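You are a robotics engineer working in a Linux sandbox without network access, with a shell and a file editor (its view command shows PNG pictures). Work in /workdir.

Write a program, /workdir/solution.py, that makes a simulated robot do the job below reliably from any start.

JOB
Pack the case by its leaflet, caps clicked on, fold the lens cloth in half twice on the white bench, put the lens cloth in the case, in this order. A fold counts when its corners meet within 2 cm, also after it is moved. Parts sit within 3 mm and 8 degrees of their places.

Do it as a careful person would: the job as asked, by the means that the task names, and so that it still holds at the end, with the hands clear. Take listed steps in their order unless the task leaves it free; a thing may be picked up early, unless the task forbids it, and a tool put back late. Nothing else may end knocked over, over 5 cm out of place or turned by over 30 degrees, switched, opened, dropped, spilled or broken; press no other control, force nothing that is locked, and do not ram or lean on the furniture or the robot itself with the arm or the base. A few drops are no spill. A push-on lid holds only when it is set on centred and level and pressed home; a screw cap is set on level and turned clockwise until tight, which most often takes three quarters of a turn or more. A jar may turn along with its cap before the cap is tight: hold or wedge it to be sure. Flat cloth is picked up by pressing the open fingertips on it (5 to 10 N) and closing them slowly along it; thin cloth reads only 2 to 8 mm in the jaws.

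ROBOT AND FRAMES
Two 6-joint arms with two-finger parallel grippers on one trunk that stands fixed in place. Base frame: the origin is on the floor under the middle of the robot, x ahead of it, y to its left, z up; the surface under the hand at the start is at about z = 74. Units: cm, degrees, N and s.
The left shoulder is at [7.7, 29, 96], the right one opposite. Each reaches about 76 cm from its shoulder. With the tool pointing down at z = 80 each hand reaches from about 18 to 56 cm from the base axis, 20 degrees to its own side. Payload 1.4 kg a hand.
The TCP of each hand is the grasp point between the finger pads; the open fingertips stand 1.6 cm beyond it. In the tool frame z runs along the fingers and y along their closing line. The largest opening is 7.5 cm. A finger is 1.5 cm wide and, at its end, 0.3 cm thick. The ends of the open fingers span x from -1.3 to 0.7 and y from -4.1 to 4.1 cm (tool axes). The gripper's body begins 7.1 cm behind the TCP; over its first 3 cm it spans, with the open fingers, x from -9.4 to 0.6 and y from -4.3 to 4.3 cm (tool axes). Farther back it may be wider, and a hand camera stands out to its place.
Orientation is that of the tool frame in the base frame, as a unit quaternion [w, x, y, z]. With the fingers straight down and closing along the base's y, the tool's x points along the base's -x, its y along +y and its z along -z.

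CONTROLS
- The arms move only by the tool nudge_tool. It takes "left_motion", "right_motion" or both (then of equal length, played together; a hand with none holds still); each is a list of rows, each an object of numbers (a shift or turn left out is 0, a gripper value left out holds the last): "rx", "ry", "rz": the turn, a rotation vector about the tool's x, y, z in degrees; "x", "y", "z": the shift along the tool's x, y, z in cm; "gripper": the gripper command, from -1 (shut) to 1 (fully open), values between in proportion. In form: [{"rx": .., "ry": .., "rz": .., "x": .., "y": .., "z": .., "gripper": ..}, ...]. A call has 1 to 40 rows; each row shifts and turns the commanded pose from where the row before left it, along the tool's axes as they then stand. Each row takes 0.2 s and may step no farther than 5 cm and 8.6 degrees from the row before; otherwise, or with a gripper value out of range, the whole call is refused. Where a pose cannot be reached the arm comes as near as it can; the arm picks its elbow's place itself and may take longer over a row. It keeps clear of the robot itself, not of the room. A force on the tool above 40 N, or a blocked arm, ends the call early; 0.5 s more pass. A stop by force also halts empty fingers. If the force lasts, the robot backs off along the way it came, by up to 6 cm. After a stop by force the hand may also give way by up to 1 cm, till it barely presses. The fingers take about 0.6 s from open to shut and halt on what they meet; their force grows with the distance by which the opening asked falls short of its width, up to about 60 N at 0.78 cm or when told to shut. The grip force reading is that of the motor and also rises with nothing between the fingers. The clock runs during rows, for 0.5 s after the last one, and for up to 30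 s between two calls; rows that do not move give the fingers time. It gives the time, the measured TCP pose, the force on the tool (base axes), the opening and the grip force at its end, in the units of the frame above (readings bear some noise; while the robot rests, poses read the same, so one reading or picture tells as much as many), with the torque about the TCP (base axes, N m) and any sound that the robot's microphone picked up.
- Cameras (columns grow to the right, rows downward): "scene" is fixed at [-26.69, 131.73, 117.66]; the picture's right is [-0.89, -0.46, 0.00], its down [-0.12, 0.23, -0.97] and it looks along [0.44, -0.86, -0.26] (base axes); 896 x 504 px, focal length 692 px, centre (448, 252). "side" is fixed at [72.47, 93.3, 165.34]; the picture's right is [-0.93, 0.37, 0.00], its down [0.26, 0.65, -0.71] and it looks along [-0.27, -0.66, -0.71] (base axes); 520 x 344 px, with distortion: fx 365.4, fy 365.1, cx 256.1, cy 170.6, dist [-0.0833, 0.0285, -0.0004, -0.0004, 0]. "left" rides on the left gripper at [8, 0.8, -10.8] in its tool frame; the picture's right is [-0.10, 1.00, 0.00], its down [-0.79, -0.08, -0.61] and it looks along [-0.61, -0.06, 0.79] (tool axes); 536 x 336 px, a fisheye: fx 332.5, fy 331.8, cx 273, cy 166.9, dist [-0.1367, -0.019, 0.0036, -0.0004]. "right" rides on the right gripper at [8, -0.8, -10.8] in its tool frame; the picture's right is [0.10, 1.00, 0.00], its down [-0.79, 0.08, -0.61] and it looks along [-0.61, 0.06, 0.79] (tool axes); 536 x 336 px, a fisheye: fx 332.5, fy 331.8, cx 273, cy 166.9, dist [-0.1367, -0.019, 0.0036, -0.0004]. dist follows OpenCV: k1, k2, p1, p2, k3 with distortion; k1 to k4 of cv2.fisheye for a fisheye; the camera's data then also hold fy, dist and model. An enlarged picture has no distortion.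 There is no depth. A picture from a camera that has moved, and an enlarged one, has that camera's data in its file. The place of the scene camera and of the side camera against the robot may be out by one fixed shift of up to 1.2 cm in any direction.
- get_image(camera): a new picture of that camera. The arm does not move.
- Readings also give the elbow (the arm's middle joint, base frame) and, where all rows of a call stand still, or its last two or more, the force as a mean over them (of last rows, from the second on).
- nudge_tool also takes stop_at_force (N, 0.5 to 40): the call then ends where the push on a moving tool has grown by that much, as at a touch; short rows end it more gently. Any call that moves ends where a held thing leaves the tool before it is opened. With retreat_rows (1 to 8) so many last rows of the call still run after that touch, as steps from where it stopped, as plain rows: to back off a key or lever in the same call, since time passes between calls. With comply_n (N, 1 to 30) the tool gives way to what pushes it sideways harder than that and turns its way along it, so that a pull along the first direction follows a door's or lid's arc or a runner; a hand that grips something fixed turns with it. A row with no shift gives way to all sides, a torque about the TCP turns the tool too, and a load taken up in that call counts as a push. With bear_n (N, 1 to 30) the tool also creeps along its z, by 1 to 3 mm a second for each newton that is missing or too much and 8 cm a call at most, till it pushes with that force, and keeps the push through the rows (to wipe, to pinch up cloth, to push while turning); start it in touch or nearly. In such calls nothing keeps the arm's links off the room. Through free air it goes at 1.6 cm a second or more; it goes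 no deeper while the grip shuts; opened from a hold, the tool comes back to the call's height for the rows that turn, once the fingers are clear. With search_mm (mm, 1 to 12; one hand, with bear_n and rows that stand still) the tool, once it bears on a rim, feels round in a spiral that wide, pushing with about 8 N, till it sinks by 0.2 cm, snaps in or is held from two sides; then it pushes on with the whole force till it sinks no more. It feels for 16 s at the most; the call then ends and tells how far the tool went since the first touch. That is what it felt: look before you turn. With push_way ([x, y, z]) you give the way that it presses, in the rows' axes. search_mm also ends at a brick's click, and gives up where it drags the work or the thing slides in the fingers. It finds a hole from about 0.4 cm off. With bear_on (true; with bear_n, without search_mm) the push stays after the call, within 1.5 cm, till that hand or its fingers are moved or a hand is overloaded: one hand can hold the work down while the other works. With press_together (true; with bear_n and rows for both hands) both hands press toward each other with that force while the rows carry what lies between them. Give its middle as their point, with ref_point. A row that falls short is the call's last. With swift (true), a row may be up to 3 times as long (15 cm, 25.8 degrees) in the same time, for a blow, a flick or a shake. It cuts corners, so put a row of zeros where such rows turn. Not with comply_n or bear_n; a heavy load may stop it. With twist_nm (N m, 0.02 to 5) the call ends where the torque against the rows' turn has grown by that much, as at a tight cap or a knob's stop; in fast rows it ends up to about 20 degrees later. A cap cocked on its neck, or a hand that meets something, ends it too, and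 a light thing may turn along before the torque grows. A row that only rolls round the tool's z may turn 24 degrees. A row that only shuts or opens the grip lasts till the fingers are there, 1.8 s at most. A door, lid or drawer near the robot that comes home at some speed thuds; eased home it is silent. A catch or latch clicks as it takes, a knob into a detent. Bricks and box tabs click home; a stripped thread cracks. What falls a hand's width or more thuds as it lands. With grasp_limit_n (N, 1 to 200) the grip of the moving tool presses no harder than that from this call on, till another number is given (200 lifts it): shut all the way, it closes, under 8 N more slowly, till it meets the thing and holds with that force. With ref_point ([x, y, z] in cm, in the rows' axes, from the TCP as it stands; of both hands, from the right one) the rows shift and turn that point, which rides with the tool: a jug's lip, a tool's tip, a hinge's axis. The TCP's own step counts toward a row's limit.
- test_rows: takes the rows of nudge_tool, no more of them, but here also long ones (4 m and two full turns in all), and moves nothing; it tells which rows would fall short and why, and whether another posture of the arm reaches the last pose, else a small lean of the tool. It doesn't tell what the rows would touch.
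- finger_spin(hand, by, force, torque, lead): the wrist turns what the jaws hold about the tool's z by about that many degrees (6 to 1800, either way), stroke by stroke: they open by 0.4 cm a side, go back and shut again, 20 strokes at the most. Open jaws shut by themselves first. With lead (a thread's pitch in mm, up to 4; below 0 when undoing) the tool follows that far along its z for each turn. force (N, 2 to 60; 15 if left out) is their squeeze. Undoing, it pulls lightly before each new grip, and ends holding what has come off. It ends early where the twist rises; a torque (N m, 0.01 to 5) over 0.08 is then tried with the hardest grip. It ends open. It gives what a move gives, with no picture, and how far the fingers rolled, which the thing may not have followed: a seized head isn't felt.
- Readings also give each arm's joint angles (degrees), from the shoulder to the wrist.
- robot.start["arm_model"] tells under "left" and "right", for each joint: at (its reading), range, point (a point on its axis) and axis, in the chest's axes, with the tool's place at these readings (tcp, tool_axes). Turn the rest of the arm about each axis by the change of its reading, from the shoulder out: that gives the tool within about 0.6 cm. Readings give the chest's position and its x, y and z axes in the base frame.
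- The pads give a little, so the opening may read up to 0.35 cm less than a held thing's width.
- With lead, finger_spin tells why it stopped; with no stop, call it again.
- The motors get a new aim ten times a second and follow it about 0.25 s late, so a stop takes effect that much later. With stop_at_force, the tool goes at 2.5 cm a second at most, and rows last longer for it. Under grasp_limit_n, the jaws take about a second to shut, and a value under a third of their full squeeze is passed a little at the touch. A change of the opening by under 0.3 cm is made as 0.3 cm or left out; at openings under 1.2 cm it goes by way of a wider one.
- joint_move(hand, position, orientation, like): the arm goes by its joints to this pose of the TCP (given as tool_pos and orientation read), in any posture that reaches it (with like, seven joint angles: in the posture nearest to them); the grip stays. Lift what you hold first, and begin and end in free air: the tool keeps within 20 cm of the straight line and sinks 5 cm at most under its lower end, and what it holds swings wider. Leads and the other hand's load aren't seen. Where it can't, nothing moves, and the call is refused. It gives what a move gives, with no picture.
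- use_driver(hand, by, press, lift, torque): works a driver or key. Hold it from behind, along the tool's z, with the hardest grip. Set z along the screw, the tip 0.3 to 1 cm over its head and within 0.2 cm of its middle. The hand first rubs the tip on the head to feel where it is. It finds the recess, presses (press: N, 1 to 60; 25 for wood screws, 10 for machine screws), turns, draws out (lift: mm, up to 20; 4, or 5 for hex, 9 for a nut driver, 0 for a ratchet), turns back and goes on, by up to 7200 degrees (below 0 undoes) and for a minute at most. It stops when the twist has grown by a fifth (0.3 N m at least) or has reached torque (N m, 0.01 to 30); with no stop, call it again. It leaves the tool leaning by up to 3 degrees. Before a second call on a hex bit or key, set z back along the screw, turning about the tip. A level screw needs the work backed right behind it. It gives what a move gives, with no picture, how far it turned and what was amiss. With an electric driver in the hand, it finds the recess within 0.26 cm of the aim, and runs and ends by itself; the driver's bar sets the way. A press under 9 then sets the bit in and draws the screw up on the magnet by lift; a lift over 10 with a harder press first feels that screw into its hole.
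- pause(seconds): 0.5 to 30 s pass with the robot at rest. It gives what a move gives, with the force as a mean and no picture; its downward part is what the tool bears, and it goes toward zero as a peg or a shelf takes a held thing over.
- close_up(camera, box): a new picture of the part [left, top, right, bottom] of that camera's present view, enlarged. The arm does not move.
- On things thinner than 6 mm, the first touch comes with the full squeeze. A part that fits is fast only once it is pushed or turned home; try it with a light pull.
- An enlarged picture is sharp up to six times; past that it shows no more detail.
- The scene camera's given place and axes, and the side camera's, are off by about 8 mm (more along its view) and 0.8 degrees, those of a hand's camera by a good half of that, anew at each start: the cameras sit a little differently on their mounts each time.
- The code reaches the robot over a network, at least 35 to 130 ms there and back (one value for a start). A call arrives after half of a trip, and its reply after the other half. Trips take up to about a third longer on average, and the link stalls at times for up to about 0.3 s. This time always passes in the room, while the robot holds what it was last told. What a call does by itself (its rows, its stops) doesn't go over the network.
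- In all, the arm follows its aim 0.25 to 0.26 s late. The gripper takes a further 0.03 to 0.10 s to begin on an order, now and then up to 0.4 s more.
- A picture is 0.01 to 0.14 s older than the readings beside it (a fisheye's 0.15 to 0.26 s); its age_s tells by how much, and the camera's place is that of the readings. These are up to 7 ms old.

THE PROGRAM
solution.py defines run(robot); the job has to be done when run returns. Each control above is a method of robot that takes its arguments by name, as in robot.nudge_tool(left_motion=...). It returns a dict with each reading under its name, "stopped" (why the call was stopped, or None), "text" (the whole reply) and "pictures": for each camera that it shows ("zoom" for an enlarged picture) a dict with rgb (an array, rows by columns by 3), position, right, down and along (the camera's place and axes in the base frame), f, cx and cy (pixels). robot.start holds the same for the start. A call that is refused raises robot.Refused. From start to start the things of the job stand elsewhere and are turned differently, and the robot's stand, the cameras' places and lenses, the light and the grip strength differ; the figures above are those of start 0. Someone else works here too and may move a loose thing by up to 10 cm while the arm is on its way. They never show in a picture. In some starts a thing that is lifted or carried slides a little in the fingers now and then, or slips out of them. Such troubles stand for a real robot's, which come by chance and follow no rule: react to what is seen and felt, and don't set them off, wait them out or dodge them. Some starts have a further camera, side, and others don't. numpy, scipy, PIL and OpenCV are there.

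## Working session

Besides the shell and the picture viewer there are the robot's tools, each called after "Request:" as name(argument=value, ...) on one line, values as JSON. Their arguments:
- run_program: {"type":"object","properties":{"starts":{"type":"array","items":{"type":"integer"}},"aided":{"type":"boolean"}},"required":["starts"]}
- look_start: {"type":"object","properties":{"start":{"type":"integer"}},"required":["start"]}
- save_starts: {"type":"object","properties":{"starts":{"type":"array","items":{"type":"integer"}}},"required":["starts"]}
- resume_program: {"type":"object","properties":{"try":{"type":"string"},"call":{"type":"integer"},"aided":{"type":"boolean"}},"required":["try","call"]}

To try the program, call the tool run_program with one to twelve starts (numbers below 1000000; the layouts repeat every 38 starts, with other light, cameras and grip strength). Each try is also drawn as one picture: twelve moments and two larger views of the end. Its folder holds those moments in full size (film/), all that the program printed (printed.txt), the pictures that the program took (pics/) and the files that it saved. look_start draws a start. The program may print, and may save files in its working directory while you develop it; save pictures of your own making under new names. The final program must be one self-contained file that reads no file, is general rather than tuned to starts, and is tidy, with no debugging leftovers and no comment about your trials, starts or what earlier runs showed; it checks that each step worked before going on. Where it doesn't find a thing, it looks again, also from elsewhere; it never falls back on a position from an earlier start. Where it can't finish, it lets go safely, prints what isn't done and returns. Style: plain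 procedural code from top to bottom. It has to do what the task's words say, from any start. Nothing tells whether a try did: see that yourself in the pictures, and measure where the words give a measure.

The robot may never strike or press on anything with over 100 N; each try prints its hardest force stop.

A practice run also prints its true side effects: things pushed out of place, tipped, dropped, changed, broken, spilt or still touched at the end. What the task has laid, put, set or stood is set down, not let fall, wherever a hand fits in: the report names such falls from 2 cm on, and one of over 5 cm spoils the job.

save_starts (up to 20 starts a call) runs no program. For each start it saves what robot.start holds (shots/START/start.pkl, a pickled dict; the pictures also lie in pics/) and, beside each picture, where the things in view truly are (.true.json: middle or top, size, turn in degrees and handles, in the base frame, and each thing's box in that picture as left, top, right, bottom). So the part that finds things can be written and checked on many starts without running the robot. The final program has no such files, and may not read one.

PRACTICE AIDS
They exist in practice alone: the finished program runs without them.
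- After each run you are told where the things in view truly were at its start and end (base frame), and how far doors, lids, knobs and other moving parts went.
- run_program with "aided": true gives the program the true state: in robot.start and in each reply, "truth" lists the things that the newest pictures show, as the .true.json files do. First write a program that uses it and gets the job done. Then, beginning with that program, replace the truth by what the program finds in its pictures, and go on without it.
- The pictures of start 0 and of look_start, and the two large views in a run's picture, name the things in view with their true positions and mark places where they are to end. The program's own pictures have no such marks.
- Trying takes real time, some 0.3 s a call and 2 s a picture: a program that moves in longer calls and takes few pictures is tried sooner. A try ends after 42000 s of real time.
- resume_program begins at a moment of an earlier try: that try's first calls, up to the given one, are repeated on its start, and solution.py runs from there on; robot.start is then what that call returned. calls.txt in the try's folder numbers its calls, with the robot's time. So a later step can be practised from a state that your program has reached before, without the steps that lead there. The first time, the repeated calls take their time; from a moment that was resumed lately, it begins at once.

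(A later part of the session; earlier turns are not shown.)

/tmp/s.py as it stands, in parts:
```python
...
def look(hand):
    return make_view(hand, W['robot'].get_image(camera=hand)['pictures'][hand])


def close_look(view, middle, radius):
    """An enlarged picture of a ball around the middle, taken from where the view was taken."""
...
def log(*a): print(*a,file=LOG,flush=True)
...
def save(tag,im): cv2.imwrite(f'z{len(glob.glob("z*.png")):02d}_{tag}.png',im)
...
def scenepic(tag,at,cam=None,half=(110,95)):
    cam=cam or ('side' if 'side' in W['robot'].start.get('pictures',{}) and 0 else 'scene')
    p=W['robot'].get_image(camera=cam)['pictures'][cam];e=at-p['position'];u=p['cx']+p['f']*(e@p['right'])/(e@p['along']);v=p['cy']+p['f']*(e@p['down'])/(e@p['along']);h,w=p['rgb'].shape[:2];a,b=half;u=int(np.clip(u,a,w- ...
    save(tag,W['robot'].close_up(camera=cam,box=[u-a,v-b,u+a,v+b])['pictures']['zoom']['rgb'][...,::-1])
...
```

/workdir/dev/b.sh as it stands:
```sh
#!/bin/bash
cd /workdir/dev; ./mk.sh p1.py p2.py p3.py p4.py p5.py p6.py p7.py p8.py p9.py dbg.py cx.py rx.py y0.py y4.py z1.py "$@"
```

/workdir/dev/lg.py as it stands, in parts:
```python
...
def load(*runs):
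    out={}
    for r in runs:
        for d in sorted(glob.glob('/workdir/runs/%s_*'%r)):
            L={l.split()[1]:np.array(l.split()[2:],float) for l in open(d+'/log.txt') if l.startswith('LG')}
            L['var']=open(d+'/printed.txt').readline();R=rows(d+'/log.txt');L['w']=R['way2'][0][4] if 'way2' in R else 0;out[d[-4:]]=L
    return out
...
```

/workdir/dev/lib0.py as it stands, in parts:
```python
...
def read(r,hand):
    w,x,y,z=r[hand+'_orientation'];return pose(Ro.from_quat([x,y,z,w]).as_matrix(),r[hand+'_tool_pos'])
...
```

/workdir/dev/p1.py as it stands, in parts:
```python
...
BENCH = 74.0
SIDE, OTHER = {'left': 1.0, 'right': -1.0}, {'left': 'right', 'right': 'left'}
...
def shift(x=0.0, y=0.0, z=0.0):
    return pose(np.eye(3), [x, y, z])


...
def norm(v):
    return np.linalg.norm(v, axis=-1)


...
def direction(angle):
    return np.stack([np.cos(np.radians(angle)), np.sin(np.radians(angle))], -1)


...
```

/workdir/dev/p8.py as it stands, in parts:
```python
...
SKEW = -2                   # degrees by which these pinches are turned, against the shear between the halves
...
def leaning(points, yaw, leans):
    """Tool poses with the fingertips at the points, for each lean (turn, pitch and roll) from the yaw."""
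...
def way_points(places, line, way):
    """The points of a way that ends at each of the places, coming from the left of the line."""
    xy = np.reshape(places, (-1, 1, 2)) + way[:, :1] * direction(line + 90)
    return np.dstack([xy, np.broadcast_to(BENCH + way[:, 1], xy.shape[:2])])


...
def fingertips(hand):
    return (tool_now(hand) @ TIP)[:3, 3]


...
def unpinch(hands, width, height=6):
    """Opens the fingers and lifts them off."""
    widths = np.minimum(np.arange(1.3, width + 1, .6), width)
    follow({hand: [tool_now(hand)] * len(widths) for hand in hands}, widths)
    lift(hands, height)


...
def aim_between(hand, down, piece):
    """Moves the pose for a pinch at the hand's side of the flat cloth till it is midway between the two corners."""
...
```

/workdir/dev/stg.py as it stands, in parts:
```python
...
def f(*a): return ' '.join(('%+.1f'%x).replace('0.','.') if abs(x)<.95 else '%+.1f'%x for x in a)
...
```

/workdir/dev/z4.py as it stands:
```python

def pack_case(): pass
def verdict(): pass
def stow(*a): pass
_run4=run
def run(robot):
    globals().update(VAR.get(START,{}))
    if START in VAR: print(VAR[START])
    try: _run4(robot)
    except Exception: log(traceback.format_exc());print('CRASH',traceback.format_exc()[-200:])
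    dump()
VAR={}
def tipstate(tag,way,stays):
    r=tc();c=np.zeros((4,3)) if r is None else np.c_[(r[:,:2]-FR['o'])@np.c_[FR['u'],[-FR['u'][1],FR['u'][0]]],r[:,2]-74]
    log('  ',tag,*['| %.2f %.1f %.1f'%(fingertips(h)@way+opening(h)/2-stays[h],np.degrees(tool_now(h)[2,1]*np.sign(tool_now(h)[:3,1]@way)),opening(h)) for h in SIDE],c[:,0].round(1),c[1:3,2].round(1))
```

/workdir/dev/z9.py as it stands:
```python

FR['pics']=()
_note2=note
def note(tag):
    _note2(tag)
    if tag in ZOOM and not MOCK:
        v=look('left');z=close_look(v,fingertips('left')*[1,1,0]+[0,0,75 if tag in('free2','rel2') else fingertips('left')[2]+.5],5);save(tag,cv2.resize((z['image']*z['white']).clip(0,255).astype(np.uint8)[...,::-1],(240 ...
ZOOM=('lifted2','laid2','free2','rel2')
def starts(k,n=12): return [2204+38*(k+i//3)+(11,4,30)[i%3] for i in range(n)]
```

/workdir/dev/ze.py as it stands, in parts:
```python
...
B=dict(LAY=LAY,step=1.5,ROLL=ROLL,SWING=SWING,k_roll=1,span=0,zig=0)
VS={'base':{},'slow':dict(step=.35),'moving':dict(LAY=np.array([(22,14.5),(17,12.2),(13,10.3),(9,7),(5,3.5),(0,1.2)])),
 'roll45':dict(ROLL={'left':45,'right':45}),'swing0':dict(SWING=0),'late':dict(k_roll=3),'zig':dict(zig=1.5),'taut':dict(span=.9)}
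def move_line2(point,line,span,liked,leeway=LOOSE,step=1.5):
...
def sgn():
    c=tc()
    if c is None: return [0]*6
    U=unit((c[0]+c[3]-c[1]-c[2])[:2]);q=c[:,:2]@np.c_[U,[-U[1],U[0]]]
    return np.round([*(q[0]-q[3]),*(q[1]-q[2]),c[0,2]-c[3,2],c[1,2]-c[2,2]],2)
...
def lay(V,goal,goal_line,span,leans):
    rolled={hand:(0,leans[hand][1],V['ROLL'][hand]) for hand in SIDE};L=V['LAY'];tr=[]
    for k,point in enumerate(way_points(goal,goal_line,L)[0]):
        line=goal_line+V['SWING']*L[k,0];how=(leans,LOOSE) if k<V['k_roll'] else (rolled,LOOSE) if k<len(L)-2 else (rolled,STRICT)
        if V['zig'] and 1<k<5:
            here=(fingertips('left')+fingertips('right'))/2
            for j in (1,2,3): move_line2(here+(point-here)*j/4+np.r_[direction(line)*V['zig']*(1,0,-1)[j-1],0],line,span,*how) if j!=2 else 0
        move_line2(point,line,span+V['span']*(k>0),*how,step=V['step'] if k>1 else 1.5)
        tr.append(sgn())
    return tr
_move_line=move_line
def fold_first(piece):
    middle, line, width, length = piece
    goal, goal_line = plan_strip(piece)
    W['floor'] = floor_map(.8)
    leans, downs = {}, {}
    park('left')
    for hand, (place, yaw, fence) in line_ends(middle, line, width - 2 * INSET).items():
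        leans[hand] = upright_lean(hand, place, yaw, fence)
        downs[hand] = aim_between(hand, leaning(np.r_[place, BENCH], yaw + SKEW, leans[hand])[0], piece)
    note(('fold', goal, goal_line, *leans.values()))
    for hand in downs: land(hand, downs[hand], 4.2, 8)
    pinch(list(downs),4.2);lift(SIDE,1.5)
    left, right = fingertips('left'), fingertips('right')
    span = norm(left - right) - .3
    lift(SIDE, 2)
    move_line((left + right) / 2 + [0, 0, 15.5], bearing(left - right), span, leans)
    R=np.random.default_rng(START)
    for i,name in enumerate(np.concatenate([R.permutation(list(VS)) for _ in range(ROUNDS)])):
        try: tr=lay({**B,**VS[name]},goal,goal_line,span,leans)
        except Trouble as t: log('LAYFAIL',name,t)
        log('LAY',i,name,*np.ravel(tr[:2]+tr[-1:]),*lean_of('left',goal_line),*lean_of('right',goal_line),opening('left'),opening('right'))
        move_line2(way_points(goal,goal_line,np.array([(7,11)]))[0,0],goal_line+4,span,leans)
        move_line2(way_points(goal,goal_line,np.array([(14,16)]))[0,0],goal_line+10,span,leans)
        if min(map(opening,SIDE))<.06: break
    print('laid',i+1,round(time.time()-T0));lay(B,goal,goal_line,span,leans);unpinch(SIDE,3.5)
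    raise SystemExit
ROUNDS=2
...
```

```bash
cd /workdir/dev; cat > hi.py <<'E'
import pickle,sys,glob,re,numpy as np
from numpy.linalg import norm
np.set_printoptions(precision=1,suppress=True,linewidth=190)
M={};exec(open('p1.py').read(),M)
out=[]
for r in sys.argv[1:]:
    for d in sorted(glob.glob('/workdir/runs/%s_*'%r)):
        try: V,W,C=pickle.load(open(d+'/d.pkl','rb'))
        except Exception: continue
        t=open(d+'/log.txt').read()
        a=int(re.findall(r'STAGE FLAT call (\d+)',t)[0]);b=re.findall(r'STAGE STRIP call (\d+)',t)
        if not b: continue
        K=[c for c in C[a:int(b[0])] if c and 'corners' in c]
        J=[i for i,c in enumerate(K) if c['left_width']<.6 and c['right_width']<.6]
        f_=K[-1]['corners'];U=(f_[0]+f_[3]-f_[1]-f_[2])[:2];U/=norm(U);g=(f_[0]-f_[3])[:2]@[-U[1],U[0]]
        row=[int(d[-4:])%38,g]
        for c in K[J[-1]-6:J[-1]+1]:
            T=M['pose'](M['Rotation'].from_quat(np.roll(c['left_orientation'],-1)).as_matrix(),c['left_tool_pos']);tip=M['apply'](T,[.7,0,1.6]);p=c['corners']
            row.append(norm(p[0]-tip)-norm(p[3]-tip))
        for c in K[J[-1]-6:J[-1]-4]:
            p=c['corners'];U=(np.array(c['left_tool_pos'])-c['right_tool_pos'])[:2];U/=norm(U);row+=[*((p[0]-p[3])[:2]@np.c_[U,[-U[1],U[0]]]),norm(p[0]-p[1]),norm(p[3]-p[2])]
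        out.append(row+[10*K[J[-1]-6]['left_width'],10*K[J[-1]]['left_width']])
out=np.array(out);out=out[abs(out[:,1])<2.5];out=out[out[:,1].argsort()];print(out[::3]);np.set_printoptions(precision=2);print(out.mean(0),out.std(0),np.corrcoef(out.T)[1],sep='\n')
E
python3 hi.py 108 109 110 112 113
```

```text
[[30.  -0.8  0.9 -0.  -0.6  0.  -0.4 -0.5 -0.6  0.1  2.3 27.9 28.   0.5  1.1 28.  28.1  1.4  1.7]
 [ 0.  -0.5  0.6 -0.2 -0.1  0.  -0.3 -0.4 -0.3  0.1  0.4 28.  28.1  0.5  0.  27.9 28.1  2.   1.6]
 [31.  -0.2  0.8 -0.4 -0.5  0.  -0.  -0.2 -0.   0.4  1.7 28.  28.   0.6  0.  28.1 28.1  1.8  1.8]
 [30.  -0.1  1.1  0.9 -0.   0.5  0.7  0.5  0.5  2.4  2.6 27.8 28.   2.4  1.3 27.9 27.9  1.7  1.7]
 [30.   0.   1.   0.6 -0.4  0.1  0.   0.1  0.1  0.3  2.4 28.  27.9  0.2  1.2 28.  28.1  2.2  2.2]
 [33.   0.1  0.6  0.2 -0.3  0.1 -0.  -0.1  0.1  0.   0.1 28.1 28.   0.3  1.1 28.1 28.1  1.6  1.6]
 [30.   0.1  1.  -0.5 -0.2  0.2  0.2  0.1  0.2  0.   3.3 27.9 27.8  0.5  0.2 28.  27.9  1.5  1.5]
 [11.   0.2  1.1  0.7  0.2  1.   0.8  0.9  0.3  0.1  0.2 27.9 27.7  0.5  2.1 28.1 28.   1.7  1.7]
 [11.   0.2  0.9  0.8  0.2  0.7  0.6  0.8  0.2  0.   0.4 28.1 27.9  0.2  0.3 28.1 28.   1.8  1.9]
 [ 4.   0.3  0.7  0.4  0.1  0.2  0.2  0.3  0.4  0.2  0.1 28.1 28.1  0.3  0.7 28.  28.1  2.   1.8]
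 [11.   0.4  0.9  0.5  0.1  0.6  0.3  0.4  0.5  0.2  0.5 28.  28.   0.2  0.2 28.2 28.1  1.8  1.9]
 [ 4.   0.4  0.6  0.4  0.2  0.4  0.9  0.3  0.4  0.4  0.3 28.1 28.1  0.5  0.7 28.1 28.1  2.2  2.2]
 [ 4.   0.5  0.8  0.2 -0.1  0.3  0.4  0.5  0.5  0.5  0.2 28.  27.9  0.6  0.1 28.1 28.1  1.8  1.7]
 [28.   0.6  0.4  0.3  0.2  0.2  0.4  0.6  0.7  0.1  2.1 28.1 28.1  0.8  1.9 28.1 27.9  1.9  1.6]
 [ 4.   0.6  0.5 -0.   0.1  0.7  1.2  0.9  0.7  0.1  0.2 27.6 28.   0.5  0.3 27.7 28.   1.6  1.6]
 [ 4.   0.7  0.7  0.2  0.2  0.8  0.9  1.   0.7  0.2  0.2 28.1 28.1  0.4  0.8 28.2 28.1  2.   1.8]
 [ 0.   0.8  1.   0.   0.   0.4  0.5  0.7  0.9  0.2  0.2 28.1 28.   0.1  0.4 28.  28.1  1.9  1.9]
 [30.   0.9  1.1  0.6  0.1  0.4  0.7  0.7  1.   0.1  1.6 28.  27.9  0.1  0.8 27.9 27.6  1.8  1.8]
 [ 4.   1.3  0.7  0.1  0.3  0.5  0.8  1.1  1.2  0.2  0.1 28.1 28.1  0.6  0.9 28.1 28.1  1.7  1.7]
 [ 6.   1.5  0.7  0.3  0.4  0.4  0.7  0.8  1.5  0.3  0.2 28.1 28.1  0.4  0.6 28.1 28.1  1.8  1.8]]
[15.41  0.39  0.77  0.31 -0.07  0.4   0.46  0.48  0.42  0.28  1.09 28.04 27.97  0.4   0.88 28.07 28.02  1.8   1.77]
[11.2   0.52  0.25  0.39  0.33  0.31  0.48  0.5   0.49  0.4   0.99  0.12  0.12  0.39  0.83  0.11  0.14  0.18  0.18]
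[-0.23  1.   -0.11  0.27  0.57  0.54  0.73  0.83  0.98 -0.06 -0.21  0.09  0.04 -0.04 -0.04  0.06 -0.21  0.03 -0.03]
```

```bash
cd /workdir/runs; ls 114_start3735/pics | wc -l; ls 114_start3735/pics | tail -5; ls 114_start3735/film; sed -n 60,75p 114_start3735/calls.txt | cut -c1-150; cat /workdir/dev/zm.py
```

```text
54
055_scene.png
060_right.json
060_right.png
064_left.json
064_left.png
00_0s.png
01_25s.png
02_45s.png
03_80s.png
04_104s.png
05_140s.png
06_166s.png
07_211s.png
08_267s.png
09_333s.png
10_393s.png
11_465s.png
60 124.0 s nudge_tool
61 132.1 s nudge_tool
62 132.9 s joint_move
63 133.6 s joint_move
64 136.9 s nudge_tool
65 138.3 s nudge_tool
66 139.7 s nudge_tool
67 141.1 s nudge_tool
68 142.4 s nudge_tool
69 143.8 s nudge_tool
70 144.8 s nudge_tool
71 146.0 s nudge_tool
72 149.1 s nudge_tool
73 153.4 s nudge_tool
74 155.8 s nudge_tool
75 157.4 s nudge_tool
"""montage of zooms: python3 zm.py run size start.."""
import cv2,glob,sys,numpy as np
n=int(sys.argv[2]);cols=[]
for d in sorted(glob.glob('/workdir/runs/%s_*'%sys.argv[1])):
    if sys.argv[3:] and d.split('start')[-1] not in sys.argv[3:]: continue
    F=sorted(glob.glob(d+'/z*.png'));tags=list(dict.fromkeys(f.split('_')[-1] for f in F))
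    cols.append([cv2.resize(cv2.imread([f for f in F if f.endswith('_'+t)][-1 if t[:4]=='lift' else 0]),(n,n),interpolation=cv2.INTER_AREA) for t in tags])
m=max(map(len,cols));cv2.imwrite('/workdir/v/a.png',np.hstack([np.vstack(c+[np.zeros((n,n,3),np.uint8)]*(m-len(c))) for c in cols]))
```

```bash
cd /workdir/dev; python3 - <<'E'
s=open('ze.py').read()
s=s.replace("""        downs[hand] = aim_between(hand, leaning(np.r_[place, BENCH], yaw + SKEW, leans[hand])[0], piece)
""","""        if hand=='left' and LP: leans[hand]=np.array([0,LP,0.])
        downs[hand] = aim_between(hand, leaning(np.r_[place, BENCH], yaw + SKEW, leans[hand])[0], piece)
    downs['left']=shift(*-DI*direction(line))@downs['left']
""")
s=s.replace("np.concatenate([R.permutation(list(VS)) for _ in range(ROUNDS)])","NAMES_")
s=s.replace("lay(B,goal,goal_line,span,leans);unpinch(SIDE,3.5)","unpinch(SIDE,3.5)")
s=s.replace("        move_line2(way_points(goal,goal_line,np.array([(7,11)]))","        if i==len(NAMES_)-1: break\n        move_line2(way_points(goal,goal_line,np.array([(7,11)]))")
s=s.replace("        tr.append(sgn())","""        tr.append(sgn())
        if k in(0,5) and V==B and not MOCK:
            v=look('left');z=close_look(v,fingertips('left'),5);save('l%d'%k,cv2.resize((z['image']*z['white']).clip(0,255).astype(np.uint8)[...,::-1],(240,240),interpolation=cv2.INTER_AREA));scenepic('s%d'%k,fingertips('left')-[0,0,5*(k==0)],half=(50,50))""".replace("V==B","V.get('pic')"))
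s=s.replace("'base':{}","'base':dict(pic=1)")
s+="\nNAMES_=['base','swing0'];DI=0;LP=0\n"
open('ze.py','w').write(s)
E
cat > v.py <<'E'

S=starts(44)
VAR={s:(dict(DI=1.6),dict(DI=.6,LP=35))[i//3%2] for i,s in enumerate(S)}
if MOCK: DI=.6;LP=35
E
./b.sh z4.py z9.py ze.py v.py; for l in 11 4 30; do timeout 550 python3 mock.py $l | tail -2; grep -v '^cost' /tmp/mock/log.txt | tail -4 | cut -c1-160; done; python3 -c "print([2204+38*(44+i//3)+(11,4,30)[i%3] for i in range(12)])"
```

```text
laid 2 35
MOCK 11 done 53 calls 152 s sim 35 s real
aim left [66.58 32.3 ] [39.02 37.8 ] -1.5459443109790905
fold [46.5   7.75] 0 [ 0. 25.  0.] [ 0. 35.  0.]
LAY 0 base 0 0 0 0 0 0 0 0 0 0 0 0 0 0 0 0 0 0 0 40 15 0 25 30 0.2 0.2
LAY 1 swing0 0 0 0 0 0 0 0 0 0 0 0 0 0 0 0 0 0 0 0 40 15 0 25 30 0.2 0.2
Not done: folding the cloth, putting the cloth in the case, as the cloth does not get folded.
MOCK 4 done 39 calls 68 s sim 169 s real
  TROUBLE Trouble: there is no way to lay down the folded cloth
STAGE FLAT call 52 64.60000000000022 154 (array([46.99, 21.12]), 87.95458221435547, 17.872217178344727, 28.071069717407227)
  TROUBLE Trouble: there is no way to lay down the folded cloth
  TROUBLE Trouble: the cloth does not get folded
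laid 2 36
MOCK 30 done 61 calls 165 s sim 36 s real
aim left [53.89 34.23] [27.47 25.07] 0.23832691627003755
fold [45.57  9.32] 10 [-12.  35.   0.] [ 0. 35.  0.]
LAY 0 base 0 0 0 0 0 0 0 0 0 0 0 0 0 0 0 0 0 0 1 35 14 0 25 30 0.2 0.2
LAY 1 swing0 0 0 0 0 0 0 0 0 0 0 0 0 0 0 0 0 0 0 1 35 14 0 25 30 0.2 0.2
[3887, 3880, 3906, 3925, 3918, 3944, 3963, 3956, 3982, 4001, 3994, 4020]
```

Request:
run_program(starts=[3887,3880,3906,3925,3918,3944,3963,3956,3982,4001,3994,4020], aided=true)

```text
start 3887: the program ran to its end; ended at 187 s after 90 calls; force stops 0; side effects: none; picture: runs/115_start3887/film.png
truly, at the start (base frame, cm): polish tin middle [38.0, -22.0, 75.6], turned -149.0 degrees; eye loupe middle [39.4, -46.9, 75.8], turned -65.0 degrees; lens brush middle [28.4, -19.5, 77.8], turned 173.0 degrees; dust blower middle [30.0, -39.6, 78.6], turned -156.0 degrees; swab tube middle [38.0, -32.6, 77.5], turned -173.0 degrees; lens cleaner middle [34.2, -14.1, 78.1], turned 105.0 degrees; cleaner cap middle [33.0, -5.1, 75.3], turned 153.0 degrees; swab cap middle [38.8, -6.2, 74.7], turned -56.0 degrees; polish cap middle [29.2, -28.3, 74.6], turned 79.0 degrees; lens cloth middle [51.2, 20.3, 74.0], its own corners [[39.4, 37.3, 74.1], [34.4, 9.7, 74.1], [62.2, 4.1, 74.1], [67.3, 31.7, 74.1]], 100% lying open; white bench top [59.0, -6.5, 74.0], turned -90.0 degrees; case top [53.0, -30.9, 74.5], turned -90.0 degrees; blue case middle [53.0, -24.5, 75.2], turned -90.0 degrees
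truly, at the end (base frame, cm): polish tin middle [38.0, -22.0, 75.6], turned -149.0 degrees; eye loupe middle [39.4, -46.9, 75.8], turned -65.0 degrees; lens brush middle [28.4, -19.5, 77.8], turned 173.0 degrees; dust blower middle [30.0, -39.6, 78.6], turned -156.0 degrees; swab tube middle [38.0, -32.6, 77.5], turned -173.0 degrees; lens cleaner middle [34.2, -14.1, 78.1], turned 105.0 degrees; cleaner cap middle [33.0, -5.1, 75.3], turned 153.0 degrees; swab cap middle [38.8, -6.2, 74.7], turned -56.0 degrees; polish cap middle [29.2, -28.3, 74.6], turned 79.0 degrees; lens cloth middle [43.9, 14.0, 74.3], its own corners [[55.6, 25.5, 74.1], [28.8, 16.8, 74.2], [29.2, 16.8, 74.1], [56.7, 19.9, 74.1]], 51% lying open; white bench top [59.0, -6.5, 74.0], turned -90.0 degrees; case top [53.0, -30.9, 74.5], turned -90.0 degrees; blue case middle [53.0, -24.5, 75.2], turned -90.0 degrees; leaflet middle [78.4, -24.5, 87.3], turned -92.0 degrees
{'DI': 1.6}
laid 2 567

start 3880: the program ran to its end; ended at 198 s after 92 calls; force stops 0; side effects: none; picture: runs/115_start3880/film.png
truly, at the start (base frame, cm): polish tin middle [31.2, -34.3, 75.6], turned -82.0 degrees; eye loupe middle [37.9, -22.4, 75.8], turned -93.0 degrees; lens brush middle [37.7, -28.2, 77.8], turned 51.0 degrees; dust blower middle [34.0, -43.2, 78.6], turned 106.0 degrees; swab tube middle [38.0, -8.8, 77.5], turned -84.0 degrees; lens cleaner middle [29.7, -26.4, 78.1], turned -116.0 degrees; cleaner cap middle [36.3, -3.0, 75.3], turned 171.0 degrees; swab cap middle [28.4, -4.0, 74.7], turned -64.0 degrees; polish cap middle [29.4, -19.3, 74.6], turned -78.0 degrees; lens cloth middle [47.6, 25.7, 74.0], its own corners [[33.2, 40.5, 74.1], [32.8, 12.4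, 74.1], [61.1, 11.4, 74.1], [61.6, 39.5, 74.1]], 100% lying open; white bench top [59.0, -1.5, 74.0], turned -90.0 degrees; case top [53.0, -25.9, 74.5], turned -90.0 degrees; blue case middle [53.0, -19.5, 75.2], turned -90.0 degrees
truly, at the end (base frame, cm): polish tin middle [31.2, -34.3, 75.6], turned -82.0 degrees; eye loupe middle [37.9, -22.4, 75.8], turned -93.0 degrees; lens brush middle [37.7, -28.2, 77.8], turned 51.0 degrees; dust blower middle [34.0, -43.2, 78.6], turned 106.0 degrees; swab tube middle [38.0, -8.8, 77.5], turned -84.0 degrees; lens cleaner middle [29.7, -26.4, 78.1], turned -116.0 degrees; cleaner cap middle [36.3, -3.0, 75.3], turned 171.0 degrees; swab cap middle [28.4, -4.0, 74.7], turned -64.0 degrees; polish cap middle [29.4, -19.3, 74.6], turned -78.0 degrees; lens cloth middle [47.5, 19.3, 74.2], its own corners [[62.5, 26.7, 74.1], [34.3, 25.8, 74.1], [32.9, 24.9, 74.1], [61.0, 25.6, 74.1]], 54% lying open; white bench top [59.0, -1.5, 74.0], turned -90.0 degrees; case top [53.0, -25.9, 74.5], turned -90.0 degrees; blue case middle [53.0, -19.5, 75.2], turned -90.0 degrees; leaflet middle [78.7, -11.6, 87.3], turned -82.0 degrees
{'DI': 1.6}
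laid 2 627

start 3906: the program ran to its end; ended at 199 s after 91 calls; force stops 0; side effects: none; picture: runs/115_start3906/film.png
truly, at the start (base frame, cm): polish tin middle [40.2, -47.1, 75.6], turned -83.0 degrees; eye loupe middle [38.0, -30.1, 75.8], turned 155.0 degrees; lens brush middle [36.6, -22.4, 77.8], turned -58.0 degrees; dust blower middle [31.2, -43.0, 78.6], turned -77.0 degrees; swab tube middle [24.5, -21.0, 77.5], turned 141.0 degrees; lens cleaner middle [35.8, -13.5, 78.1], turned 143.0 degrees; cleaner cap middle [41.7, -3.5, 75.3], turned -29.0 degrees; swab cap middle [30.8, -3.3, 74.7], turned 1.0 degrees; polish cap middle [30.8, -22.9, 74.6], turned -96.0 degrees; lens cloth middle [46.5, 15.8, 74.0], its own corners [[27.8, 24.5, 74.1], [37.6, -1.7, 74.1], [64.3, 7.4, 74.1], [54.6, 33.8, 74.1]], 100% lying open; white bench top [59.0, -6.5, 74.0], turned -90.0 degrees; case top [53.0, -30.9, 74.5], turned -90.0 degrees; blue case middle [53.0, -24.5, 75.2], turned -90.0 degrees
truly, at the end (base frame, cm): polish tin middle [40.2, -47.1, 75.6], turned -83.0 degrees; eye loupe middle [38.0, -30.1, 75.8], turned 155.0 degrees; lens brush middle [36.6, -22.4, 77.8], turned -58.0 degrees; dust blower middle [31.2, -43.0, 78.6], turned -77.0 degrees; swab tube middle [24.5, -21.0, 77.5], turned 141.0 degrees; lens cleaner middle [35.8, -13.5, 78.1], turned 143.0 degrees; cleaner cap middle [41.7, -3.5, 75.3], turned -29.0 degrees; swab cap middle [30.8, -3.3, 74.7], turned 1.0 degrees; polish cap middle [30.8, -22.9, 74.6], turned -96.0 degrees; lens cloth middle [43.6, 16.4, 74.3], its own corners [[56.7, 25.8, 74.1], [29.6, 18.7, 74.2], [27.8, 18.3, 74.1], [54.4, 27.5, 74.2]], 55% lying open; white bench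 top [59.0, -6.5, 74.0], turned -90.0 degrees; case top [53.0, -30.9, 74.5], turned -90.0 degrees; blue case middle [53.0, -24.5, 75.2], turned -90.0 degrees
{'DI': 1.6}
laid 2 657

start 3925: the program ran to its end; ended at 184 s after 91 calls; force stops 0; side effects: none; picture: runs/115_start3925/film.png
truly, at the start (base frame, cm): polish tin middle [38.0, -22.0, 75.6], turned -149.0 degrees; eye loupe middle [39.4, -46.9, 75.8], turned -65.0 degrees; lens brush middle [28.4, -19.5, 77.8], turned 173.0 degrees; dust blower middle [30.0, -39.6, 78.6], turned -156.0 degrees; swab tube middle [38.0, -32.6, 77.5], turned -173.0 degrees; lens cleaner middle [34.2, -14.1, 78.1], turned 105.0 degrees; cleaner cap middle [33.0, -5.1, 75.3], turned 153.0 degrees; swab cap middle [38.8, -6.2, 74.7], turned -56.0 degrees; polish cap middle [29.2, -28.3, 74.6], turned 79.0 degrees; lens cloth middle [51.2, 20.3, 74.0], its own corners [[39.4, 37.3, 74.1], [34.4, 9.7, 74.1], [62.2, 4.1, 74.1], [67.3, 31.7, 74.1]], 100% lying open; white bench top [59.0, -6.5, 74.0], turned -90.0 degrees; case top [53.0, -30.9, 74.5], turned -90.0 degrees; blue case middle [53.0, -24.5, 75.2], turned -90.0 degrees
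truly, at the end (base frame, cm): polish tin middle [38.0, -22.0, 75.6], turned -149.0 degrees; eye loupe middle [39.4, -46.9, 75.8], turned -65.0 degrees; lens brush middle [28.4, -19.5, 77.8], turned 173.0 degrees; dust blower middle [30.0, -39.6, 78.6], turned -156.0 degrees; swab tube middle [38.0, -32.6, 77.5], turned -173.0 degrees; lens cleaner middle [34.2, -14.1, 78.1], turned 105.0 degrees; cleaner cap middle [33.0, -5.1, 75.3], turned 153.0 degrees; swab cap middle [38.8, -6.2, 74.7], turned -56.0 degrees; polish cap middle [29.2, -28.3, 74.6], turned 79.0 degrees; lens cloth middle [43.9, 14.0, 74.2], its own corners [[55.9, 24.3, 74.1], [28.8, 16.8, 74.2], [28.9, 16.8, 74.1], [56.2, 22.8, 74.1]], 51% lying open; white bench top [59.0, -6.5, 74.0], turned -90.0 degrees; case top [53.0, -30.9, 74.5], turned -90.0 degrees; blue case middle [53.0, -24.5, 75.2], turned -90.0 degrees; leaflet middle [78.4, -24.5, 87.3], turned -92.0 degrees
{'DI': 0.6, 'LP': 35}
laid 2 562

start 3918: the program ran to its end; ended at 175 s after 87 calls; force stops 0; side effects: none; picture: runs/115_start3918/film.png
truly, at the start (base frame, cm): polish tin middle [31.2, -34.3, 75.6], turned -82.0 degrees; eye loupe middle [37.9, -22.4, 75.8], turned -93.0 degrees; lens brush middle [37.7, -28.2, 77.8], turned 51.0 degrees; dust blower middle [34.0, -43.2, 78.6], turned 106.0 degrees; swab tube middle [38.0, -8.8, 77.5], turned -84.0 degrees; lens cleaner middle [29.7, -26.4, 78.1], turned -116.0 degrees; cleaner cap middle [36.3, -3.0, 75.3], turned 171.0 degrees; swab cap middle [28.4, -4.0, 74.7], turned -64.0 degrees; polish cap middle [29.4, -19.3, 74.6], turned -78.0 degrees; lens cloth middle [47.6, 25.7, 74.0], its own corners [[33.2, 40.5, 74.1], [32.8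, 12.4, 74.1], [61.1, 11.4, 74.1], [61.6, 39.5, 74.1]], 100% lying open; white bench top [59.0, -1.5, 74.0], turned -90.0 degrees; case top [53.0, -25.9, 74.5], turned -90.0 degrees; blue case middle [53.0, -19.5, 75.2], turned -90.0 degrees
truly, at the end (base frame, cm): polish tin middle [31.2, -34.3, 75.6], turned -82.0 degrees; eye loupe middle [37.9, -22.4, 75.8], turned -93.0 degrees; lens brush middle [37.7, -28.2, 77.8], turned 51.0 degrees; dust blower middle [34.0, -43.2, 78.6], turned 106.0 degrees; swab tube middle [38.0, -8.8, 77.5], turned -84.0 degrees; lens cleaner middle [29.7, -26.4, 78.1], turned -116.0 degrees; cleaner cap middle [36.3, -3.0, 75.3], turned 171.0 degrees; swab cap middle [28.4, -4.0, 74.7], turned -64.0 degrees; polish cap middle [29.4, -19.3, 74.6], turned -78.0 degrees; lens cloth middle [47.6, 19.4, 74.1], its own corners [[62.2, 26.5, 74.2], [34.0, 26.5, 74.1], [33.8, 26.3, 74.1], [61.9, 25.2, 74.1]], 53% lying open; white bench top [59.0, -1.5, 74.0], turned -90.0 degrees; case top [53.0, -25.9, 74.5], turned -90.0 degrees; blue case middle [53.0, -19.5, 75.2], turned -90.0 degrees; leaflet middle [78.7, -11.6, 87.3], turned -82.0 degrees
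{'DI': 0.6, 'LP': 35}
laid 2 590

start 3944: the program ran to its end; ended at 495 s after 194 calls; force stops 0; side effects: none; picture: runs/115_start3944/film.png
truly, at the start (base frame, cm): polish tin middle [40.2, -47.1, 75.6], turned -83.0 degrees; eye loupe middle [38.0, -30.1, 75.8], turned 155.0 degrees; lens brush middle [36.6, -22.4, 77.8], turned -58.0 degrees; dust blower middle [31.2, -43.0, 78.6], turned -77.0 degrees; swab tube middle [24.5, -21.0, 77.5], turned 141.0 degrees; lens cleaner middle [35.9, -13.5, 78.1], turned 143.0 degrees; cleaner cap middle [41.7, -3.4, 75.3], turned -29.0 degrees; swab cap middle [30.8, -3.3, 74.7], turned 1.0 degrees; polish cap middle [30.8, -22.9, 74.6], turned -96.0 degrees; lens cloth middle [46.5, 15.8, 74.0], its own corners [[27.8, 24.5, 74.1], [37.6, -1.7, 74.1], [64.3, 7.4, 74.1], [54.6, 33.8, 74.1]], 100% lying open; white bench top [59.0, -6.5, 74.0], turned -90.0 degrees; case top [53.0, -30.9, 74.5], turned -90.0 degrees; blue case middle [53.0, -24.5, 75.2], turned -90.0 degrees
truly, at the end (base frame, cm): polish tin middle [40.2, -47.1, 75.6], turned -83.0 degrees; eye loupe middle [38.0, -30.1, 75.8], turned 155.0 degrees; lens brush middle [36.6, -22.4, 77.8], turned -58.0 degrees; dust blower middle [31.2, -43.0, 78.6], turned -77.0 degrees; swab tube middle [24.5, -21.0, 77.5], turned 141.0 degrees; lens cleaner middle [35.9, -13.5, 78.1], turned 143.0 degrees; cleaner cap middle [41.7, -3.4, 75.3], turned -29.0 degrees; swab cap middle [30.8, -3.3, 74.7], turned 1.0 degrees; polish cap middle [30.8, -22.9, 74.6], turned -96.0 degrees; lens cloth middle [40.6, 18.7, 76.0], its own corners [[48.8, 24.7, 74.6], [40.1, 11.6, 74.5], [47.3, 11.0, 74.1], [42.3, 19.9, 74.7]], 21%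 lying open; white bench top [59.0, -6.5, 74.0], turned -90.0 degrees; case top [53.0, -30.9, 74.5], turned -90.0 degrees; lamp hood middle [47.5, 73.0, 76.8], turned -90.0 degrees; spot lens middle [37.5, 76.5, 74.5], turned -90.0 degrees
{'DI': 0.6, 'LP': 35}

start 3963: the program ran to its end; ended at 183 s after 90 calls; force stops 0; side effects: none; picture: runs/115_start3963/film.png
truly, at the start (base frame, cm): polish tin middle [38.0, -22.0, 75.6], turned -149.0 degrees; eye loupe middle [39.4, -46.9, 75.8], turned -65.0 degrees; lens brush middle [28.4, -19.5, 77.8], turned 173.0 degrees; dust blower middle [30.0, -39.6, 78.6], turned -156.0 degrees; swab tube middle [38.0, -32.6, 77.5], turned -173.0 degrees; lens cleaner middle [34.2, -14.1, 78.1], turned 105.0 degrees; cleaner cap middle [33.0, -5.1, 75.3], turned 153.0 degrees; swab cap middle [38.8, -6.2, 74.7], turned -56.0 degrees; polish cap middle [29.2, -28.3, 74.6], turned 79.0 degrees; lens cloth middle [51.2, 20.3, 74.0], its own corners [[39.4, 37.3, 74.1], [34.4, 9.7, 74.1], [62.2, 4.1, 74.1], [67.3, 31.7, 74.1]], 100% lying open; white bench top [59.0, -6.5, 74.0], turned -90.0 degrees; case top [53.0, -30.9, 74.5], turned -90.0 degrees; blue case middle [53.0, -24.5, 75.2], turned -90.0 degrees
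truly, at the end (base frame, cm): polish tin middle [38.0, -22.0, 75.6], turned -149.0 degrees; eye loupe middle [39.4, -46.9, 75.8], turned -65.0 degrees; lens brush middle [28.4, -19.5, 77.8], turned 173.0 degrees; dust blower middle [30.0, -39.6, 78.6], turned -156.0 degrees; swab tube middle [38.0, -32.6, 77.5], turned -173.0 degrees; lens cleaner middle [34.2, -14.1, 78.1], turned 105.0 degrees; cleaner cap middle [33.0, -5.1, 75.3], turned 153.0 degrees; swab cap middle [38.8, -6.2, 74.7], turned -56.0 degrees; polish cap middle [29.2, -28.3, 74.6], turned 79.0 degrees; lens cloth middle [43.6, 14.1, 74.2], its own corners [[55.6, 25.2, 74.1], [28.7, 16.7, 74.1], [28.5, 16.5, 74.1], [55.7, 23.1, 74.1]], 52% lying open; white bench top [59.0, -6.5, 74.0], turned -90.0 degrees; case top [53.0, -30.9, 74.5], turned -90.0 degrees; blue case middle [53.0, -24.5, 75.2], turned -90.0 degrees; leaflet middle [78.4, -24.5, 87.3], turned -92.0 degrees
{'DI': 1.6}
laid 2 558

start 3956: the program ran to its end; ended at 174 s after 86 calls; force stops 0; side effects: none; picture: runs/115_start3956/film.png
truly, at the start (base frame, cm): polish tin middle [31.2, -34.3, 75.6], turned -82.0 degrees; eye loupe middle [37.9, -22.4, 75.8], turned -93.0 degrees; lens brush middle [37.7, -28.2, 77.8], turned 51.0 degrees; dust blower middle [34.0, -43.2, 78.6], turned 106.0 degrees; swab tube middle [38.0, -8.8, 77.5], turned -84.0 degrees; lens cleaner middle [29.7, -26.4, 78.1], turned -116.0 degrees; cleaner cap middle [36.3, -3.0, 75.3], turned 171.0 degrees; swab cap middle [28.4, -4.0, 74.7], turned -64.0 degrees; polish cap middle [29.4, -19.3, 74.6], turned -78.0 degrees; lens cloth middle [47.6, 25.7, 74.0], its own corners [[33.2, 40.5, 74.1], [32.8, 12.4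, 74.1], [61.1, 11.4, 74.1], [61.6, 39.5, 74.1]], 100% lying open; white bench top [59.0, -1.5, 74.0], turned -90.0 degrees; case top [53.0, -25.9, 74.5], turned -90.0 degrees; blue case middle [53.0, -19.5, 75.2], turned -90.0 degrees
truly, at the end (base frame, cm): polish tin middle [31.2, -34.3, 75.6], turned -82.0 degrees; eye loupe middle [37.9, -22.4, 75.8], turned -93.0 degrees; lens brush middle [37.7, -28.2, 77.8], turned 51.0 degrees; dust blower middle [34.0, -43.2, 78.6], turned 106.0 degrees; swab tube middle [38.0, -8.8, 77.5], turned -84.0 degrees; lens cleaner middle [29.7, -26.4, 78.1], turned -116.0 degrees; cleaner cap middle [36.3, -3.0, 75.3], turned 171.0 degrees; swab cap middle [28.4, -4.0, 74.7], turned -64.0 degrees; polish cap middle [29.4, -19.3, 74.6], turned -78.0 degrees; lens cloth middle [48.4, 19.2, 74.2], its own corners [[63.2, 25.6, 74.2], [35.0, 26.3, 74.2], [34.6, 26.4, 74.1], [62.8, 25.2, 74.1]], 54% lying open; white bench top [59.0, -1.5, 74.0], turned -90.0 degrees; case top [53.0, -25.9, 74.5], turned -90.0 degrees; blue case middle [53.0, -19.5, 75.2], turned -90.0 degrees; leaflet middle [78.7, -11.6, 87.3], turned -82.0 degrees
{'DI': 1.6}
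laid 2 534

start 3982: the program ran to its end; ended at 187 s after 91 calls; force stops 0; side effects: none; picture: runs/115_start3982/film.png
truly, at the start (base frame, cm): polish tin middle [40.2, -47.1, 75.6], turned -83.0 degrees; eye loupe middle [38.0, -30.1, 75.8], turned 155.0 degrees; lens brush middle [36.6, -22.4, 77.8], turned -58.0 degrees; dust blower middle [31.2, -43.0, 78.6], turned -77.0 degrees; swab tube middle [24.5, -21.0, 77.5], turned 141.0 degrees; lens cleaner middle [35.8, -13.5, 78.1], turned 143.0 degrees; cleaner cap middle [41.7, -3.5, 75.3], turned -29.0 degrees; swab cap middle [30.8, -3.3, 74.7], turned 1.0 degrees; polish cap middle [30.8, -22.9, 74.6], turned -96.0 degrees; lens cloth middle [46.5, 15.8, 74.0], its own corners [[27.8, 24.5, 74.1], [37.6, -1.7, 74.1], [64.3, 7.4, 74.1], [54.6, 33.8, 74.1]], 100% lying open; white bench top [59.0, -6.5, 74.0], turned -90.0 degrees; case top [53.0, -30.9, 74.5], turned -90.0 degrees; blue case middle [53.0, -24.5, 75.2], turned -90.0 degrees
truly, at the end (base frame, cm): polish tin middle [40.2, -47.1, 75.6], turned -83.0 degrees; eye loupe middle [38.0, -30.1, 75.8], turned 155.0 degrees; lens brush middle [36.6, -22.4, 77.8], turned -58.0 degrees; dust blower middle [31.2, -43.0, 78.6], turned -77.0 degrees; swab tube middle [24.5, -21.0, 77.5], turned 141.0 degrees; lens cleaner middle [35.8, -13.5, 78.1], turned 143.0 degrees; cleaner cap middle [41.7, -3.5, 75.3], turned -29.0 degrees; swab cap middle [30.8, -3.3, 74.7], turned 1.0 degrees; polish cap middle [30.8, -22.9, 74.6], turned -96.0 degrees; lens cloth middle [43.5, 16.8, 74.1], its own corners [[56.1, 26.8, 74.1], [29.3, 18.7, 74.2], [27.5, 18.4, 74.1], [53.7, 28.6, 74.1]], 58% lying open; white bench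 top [59.0, -6.5, 74.0], turned -90.0 degrees; case top [53.0, -30.9, 74.5], turned -90.0 degrees; blue case middle [53.0, -24.5, 75.2], turned -90.0 degrees
{'DI': 1.6}
laid 2 598

start 4001: the program ran to its end; ended at 193 s after 89 calls; force stops 0; side effects: none; picture: runs/115_start4001/film.png
truly, at the start (base frame, cm): polish tin middle [38.0, -22.0, 75.6], turned -149.0 degrees; eye loupe middle [39.4, -46.9, 75.8], turned -65.0 degrees; lens brush middle [28.4, -19.5, 77.8], turned 173.0 degrees; dust blower middle [30.0, -39.6, 78.6], turned -156.0 degrees; swab tube middle [38.0, -32.6, 77.5], turned -173.0 degrees; lens cleaner middle [34.2, -14.1, 78.1], turned 105.0 degrees; cleaner cap middle [33.0, -5.1, 75.3], turned 153.0 degrees; swab cap middle [38.8, -6.2, 74.7], turned -56.0 degrees; polish cap middle [29.2, -28.3, 74.6], turned 79.0 degrees; lens cloth middle [51.2, 20.3, 74.0], its own corners [[39.4, 37.3, 74.1], [34.4, 9.7, 74.1], [62.2, 4.1, 74.1], [67.3, 31.7, 74.1]], 100% lying open; white bench top [59.0, -6.5, 74.0], turned -90.0 degrees; case top [53.0, -30.9, 74.5], turned -90.0 degrees; blue case middle [53.0, -24.5, 75.2], turned -90.0 degrees; leaflet middle [78.4, -24.5, 87.3], turned -92.0 degrees
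truly, at the end (base frame, cm): polish tin middle [38.0, -22.0, 75.6], turned -149.0 degrees; eye loupe middle [39.4, -46.9, 75.8], turned -65.0 degrees; lens brush middle [28.4, -19.5, 77.8], turned 173.0 degrees; dust blower middle [30.0, -39.6, 78.6], turned -156.0 degrees; swab tube middle [38.0, -32.6, 77.5], turned -173.0 degrees; lens cleaner middle [34.2, -14.1, 78.1], turned 105.0 degrees; cleaner cap middle [33.0, -5.1, 75.3], turned 153.0 degrees; swab cap middle [38.8, -6.2, 74.7], turned -56.0 degrees; polish cap middle [29.2, -28.3, 74.6], turned 79.0 degrees; lens cloth middle [42.5, 14.7, 74.1], its own corners [[53.7, 26.3, 74.1], [27.3, 16.5, 74.1], [27.3, 16.4, 74.1], [54.1, 24.9, 74.1]], 53% lying open; white bench top [59.0, -6.5, 74.0], turned -90.0 degrees; case top [53.0, -30.9, 74.5], turned -90.0 degrees; blue case middle [53.0, -24.5, 75.2], turned -90.0 degrees; leaflet middle [78.4, -24.5, 87.3], turned -92.0 degrees
{'DI': 0.6, 'LP': 35}
laid 2 633

start 3994: the program ran to its end; ended at 170 s after 88 calls; force stops 0; side effects: none; picture: runs/115_start3994/film.png
truly, at the start (base frame, cm): polish tin middle [31.2, -34.3, 75.6], turned -82.0 degrees; eye loupe middle [37.9, -22.4, 75.8], turned -93.0 degrees; lens brush middle [37.7, -28.2, 77.8], turned 51.0 degrees; dust blower middle [34.0, -43.2, 78.6], turned 106.0 degrees; swab tube middle [38.0, -8.8, 77.5], turned -84.0 degrees; lens cleaner middle [29.7, -26.4, 78.1], turned -116.0 degrees; cleaner cap middle [36.3, -3.0, 75.3], turned 171.0 degrees; swab cap middle [28.4, -4.0, 74.7], turned -64.0 degrees; polish cap middle [29.4, -19.3, 74.6], turned -78.0 degrees; lens cloth middle [47.6, 25.7, 74.0], its own corners [[33.2, 40.5, 74.1], [32.8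, 12.4, 74.1], [61.1, 11.4, 74.1], [61.6, 39.5, 74.1]], 100% lying open; white bench top [59.0, -1.5, 74.0], turned -90.0 degrees; case top [53.0, -25.9, 74.5], turned -90.0 degrees; blue case middle [53.0, -19.5, 75.2], turned -90.0 degrees
truly, at the end (base frame, cm): polish tin middle [31.2, -34.3, 75.6], turned -82.0 degrees; eye loupe middle [37.9, -22.4, 75.8], turned -93.0 degrees; lens brush middle [37.7, -28.2, 77.8], turned 51.0 degrees; dust blower middle [34.0, -43.2, 78.6], turned 106.0 degrees; swab tube middle [38.0, -8.8, 77.5], turned -84.0 degrees; lens cleaner middle [29.7, -26.4, 78.1], turned -116.0 degrees; cleaner cap middle [36.3, -3.0, 75.3], turned 171.0 degrees; swab cap middle [28.4, -4.0, 74.7], turned -64.0 degrees; polish cap middle [29.4, -19.3, 74.6], turned -78.0 degrees; lens cloth middle [46.3, 19.2, 74.2], its own corners [[60.3, 27.2, 74.1], [32.2, 24.1, 74.1], [31.3, 23.8, 74.1], [59.1, 27.6, 74.1]], 53% lying open; white bench top [59.0, -1.5, 74.0], turned -90.0 degrees; case top [53.0, -25.9, 74.5], turned -90.0 degrees; blue case middle [53.0, -19.5, 75.2], turned -90.0 degrees; leaflet middle [78.7, -11.6, 87.3], turned -82.0 degrees
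{'DI': 0.6, 'LP': 35}
laid 2 509

start 4020: the program ran to its end; ended at 313 s after 153 calls; force stops 0; side effects: none; picture: runs/115_start4020/film.png
truly, at the start (base frame, cm): polish tin middle [40.2, -47.1, 75.6], turned -83.0 degrees; eye loupe middle [38.0, -30.1, 75.8], turned 155.0 degrees; lens brush middle [36.6, -22.4, 77.8], turned -58.0 degrees; dust blower middle [31.2, -43.0, 78.6], turned -77.0 degrees; swab tube middle [24.5, -21.0, 77.5], turned 141.0 degrees; lens cleaner middle [35.8, -13.5, 78.1], turned 143.0 degrees; cleaner cap middle [41.7, -3.5, 75.3], turned -29.0 degrees; swab cap middle [30.8, -3.3, 74.7], turned 1.0 degrees; polish cap middle [30.8, -22.9, 74.6], turned -96.0 degrees; lens cloth middle [46.5, 15.8, 74.0], its own corners [[27.8, 24.5, 74.1], [37.6, -1.7, 74.1], [64.3, 7.4, 74.1], [54.6, 33.8, 74.1]], 100% lying open; white bench top [59.0, -6.5, 74.0], turned -90.0 degrees; case top [53.0, -30.9, 74.5], turned -90.0 degrees; blue case middle [53.0, -24.5, 75.2], turned -90.0 degrees
truly, at the end (base frame, cm): polish tin middle [40.2, -47.1, 75.6], turned -83.0 degrees; eye loupe middle [38.0, -30.1, 75.8], turned 155.0 degrees; lens brush middle [36.6, -22.4, 77.8], turned -58.0 degrees; dust blower middle [31.2, -43.0, 78.6], turned -77.0 degrees; swab tube middle [24.5, -21.0, 77.5], turned 141.0 degrees; lens cleaner middle [35.8, -13.5, 78.1], turned 143.0 degrees; cleaner cap middle [41.7, -3.5, 75.3], turned -29.0 degrees; swab cap middle [30.8, -3.3, 74.7], turned 1.0 degrees; polish cap middle [30.8, -22.9, 74.6], turned -96.0 degrees; lens cloth middle [46.0, 10.3, 74.7], its own corners [[34.8, 21.7, 74.1], [43.6, 1.2, 74.4], [50.9, 1.8, 74.1], [58.7, 18.3, 74.1]], 48%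 lying open; white bench top [59.0, -6.5, 74.0], turned -90.0 degrees; case top [53.0, -30.9, 74.5], turned -90.0 degrees; lamp hood middle [47.5, 73.0, 76.8], turned -90.0 degrees; spot lens middle [37.5, 76.5, 74.5], turned -90.0 degrees
{'DI': 0.6, 'LP': 35}
Not done: folding the cloth, putting the cloth in the case, as the cloth does not get folded.
```

```bash
cd /workdir/dev; cat > lb.py <<'E'
import sys,glob,re,numpy as np
from stg import f
out=[]
for r in sys.argv[1:]:
  for d in sorted(glob.glob('/workdir/runs/%s_*'%r)):
    T=open(d+'/log.txt').read();L=[l.split() for l in T.split('\n') if l.startswith('LAY ')];X=np.array([l[3:] for l in L],float)
    out.append(open(d+'/printed.txt').readline().strip()+' %s L%-2d '%(d[-4:],int(d[-4:])%38)+' | '.join('%s hang %s sgsn %s'%(l[2],f(*x[4:6]),f(*x[12:16])) for l,x in zip(L,X))+(' w %.2f %.2f'%tuple(X[0,-2:]) if L else '')+' !'*T.count('  ! '))
print(*sorted(out),sep='\n')
E
python3 lb.py 115; python3 zm.py 115 150
```

```text
{'DI': 0.6, 'LP': 35} 3918 L4  base hang -1.2 +.6 sgsn +.1 +1.2 +.1 +.0 | swing0 hang -1.3 +.6 sgsn +.2 +1.2 +.2 +.2 w 0.18 0.18
{'DI': 0.6, 'LP': 35} 3925 L11 base hang -.6 +.2 sgsn -.0 +1.6 -.2 +.1 | swing0 hang -.4 +.7 sgsn +.2 +1.3 -.1 +.0 w 0.16 0.16 !
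{'DI': 0.6, 'LP': 35} 3944 L30  ! ! ! ! ! ! ! ! !
{'DI': 0.6, 'LP': 35} 3994 L4  base hang +.6 +.7 sgsn +.9 -.3 +.8 +.1 | swing0 hang +.9 +.3 sgsn +1.1 -.6 +1.0 +.2 w 0.20 0.20
{'DI': 0.6, 'LP': 35} 4001 L11 base hang -1.4 +.3 sgsn -.1 +1.4 -.0 -.1 | swing0 hang -1.4 +.4 sgsn +.1 +1.3 +.0 +.1 w 0.20 0.17
{'DI': 0.6, 'LP': 35} 4020 L30  ! ! ! ! ! ! ! !
{'DI': 1.6} 3880 L4  base hang -.9 -1.5 sgsn +1.4 +1.2 +1.2 +.3 | swing0 hang +.1 -1.6 sgsn +1.5 +1.1 +1.4 +.6 w 0.17 0.17
{'DI': 1.6} 3887 L11 base hang -.5 +.2 sgsn -.1 +6.4 -.8 +.1 | swing0 hang -2.1 +1.0 sgsn +.1 +5.7 -.4 +.1 w 0.15 0.19
{'DI': 1.6} 3906 L30 base hang +.3 +.5 sgsn +1.2 -1.1 +1.2 -.4 | swing0 hang +2.8 +.5 sgsn +1.7 -2.3 +1.8 -.1 w 0.22 0.18
{'DI': 1.6} 3956 L4  base hang -.1 +.7 sgsn +.2 +.9 +.3 -.1 | swing0 hang +.1 +.9 sgsn +.4 +.4 +.4 -.1 w 0.19 0.15
{'DI': 1.6} 3963 L11 base hang -1.4 +.4 sgsn +.1 +2.4 -.0 -.1 | swing0 hang -.9 +.9 sgsn +.3 +2.0 +.2 +.1 w 0.20 0.18
{'DI': 1.6} 3982 L30 base hang +2.1 +.3 sgsn +1.4 -2.5 +1.7 -.3 | swing0 hang +2.6 +.4 sgsn +1.7 -2.5 +1.8 -.3 w 0.21 0.17
```

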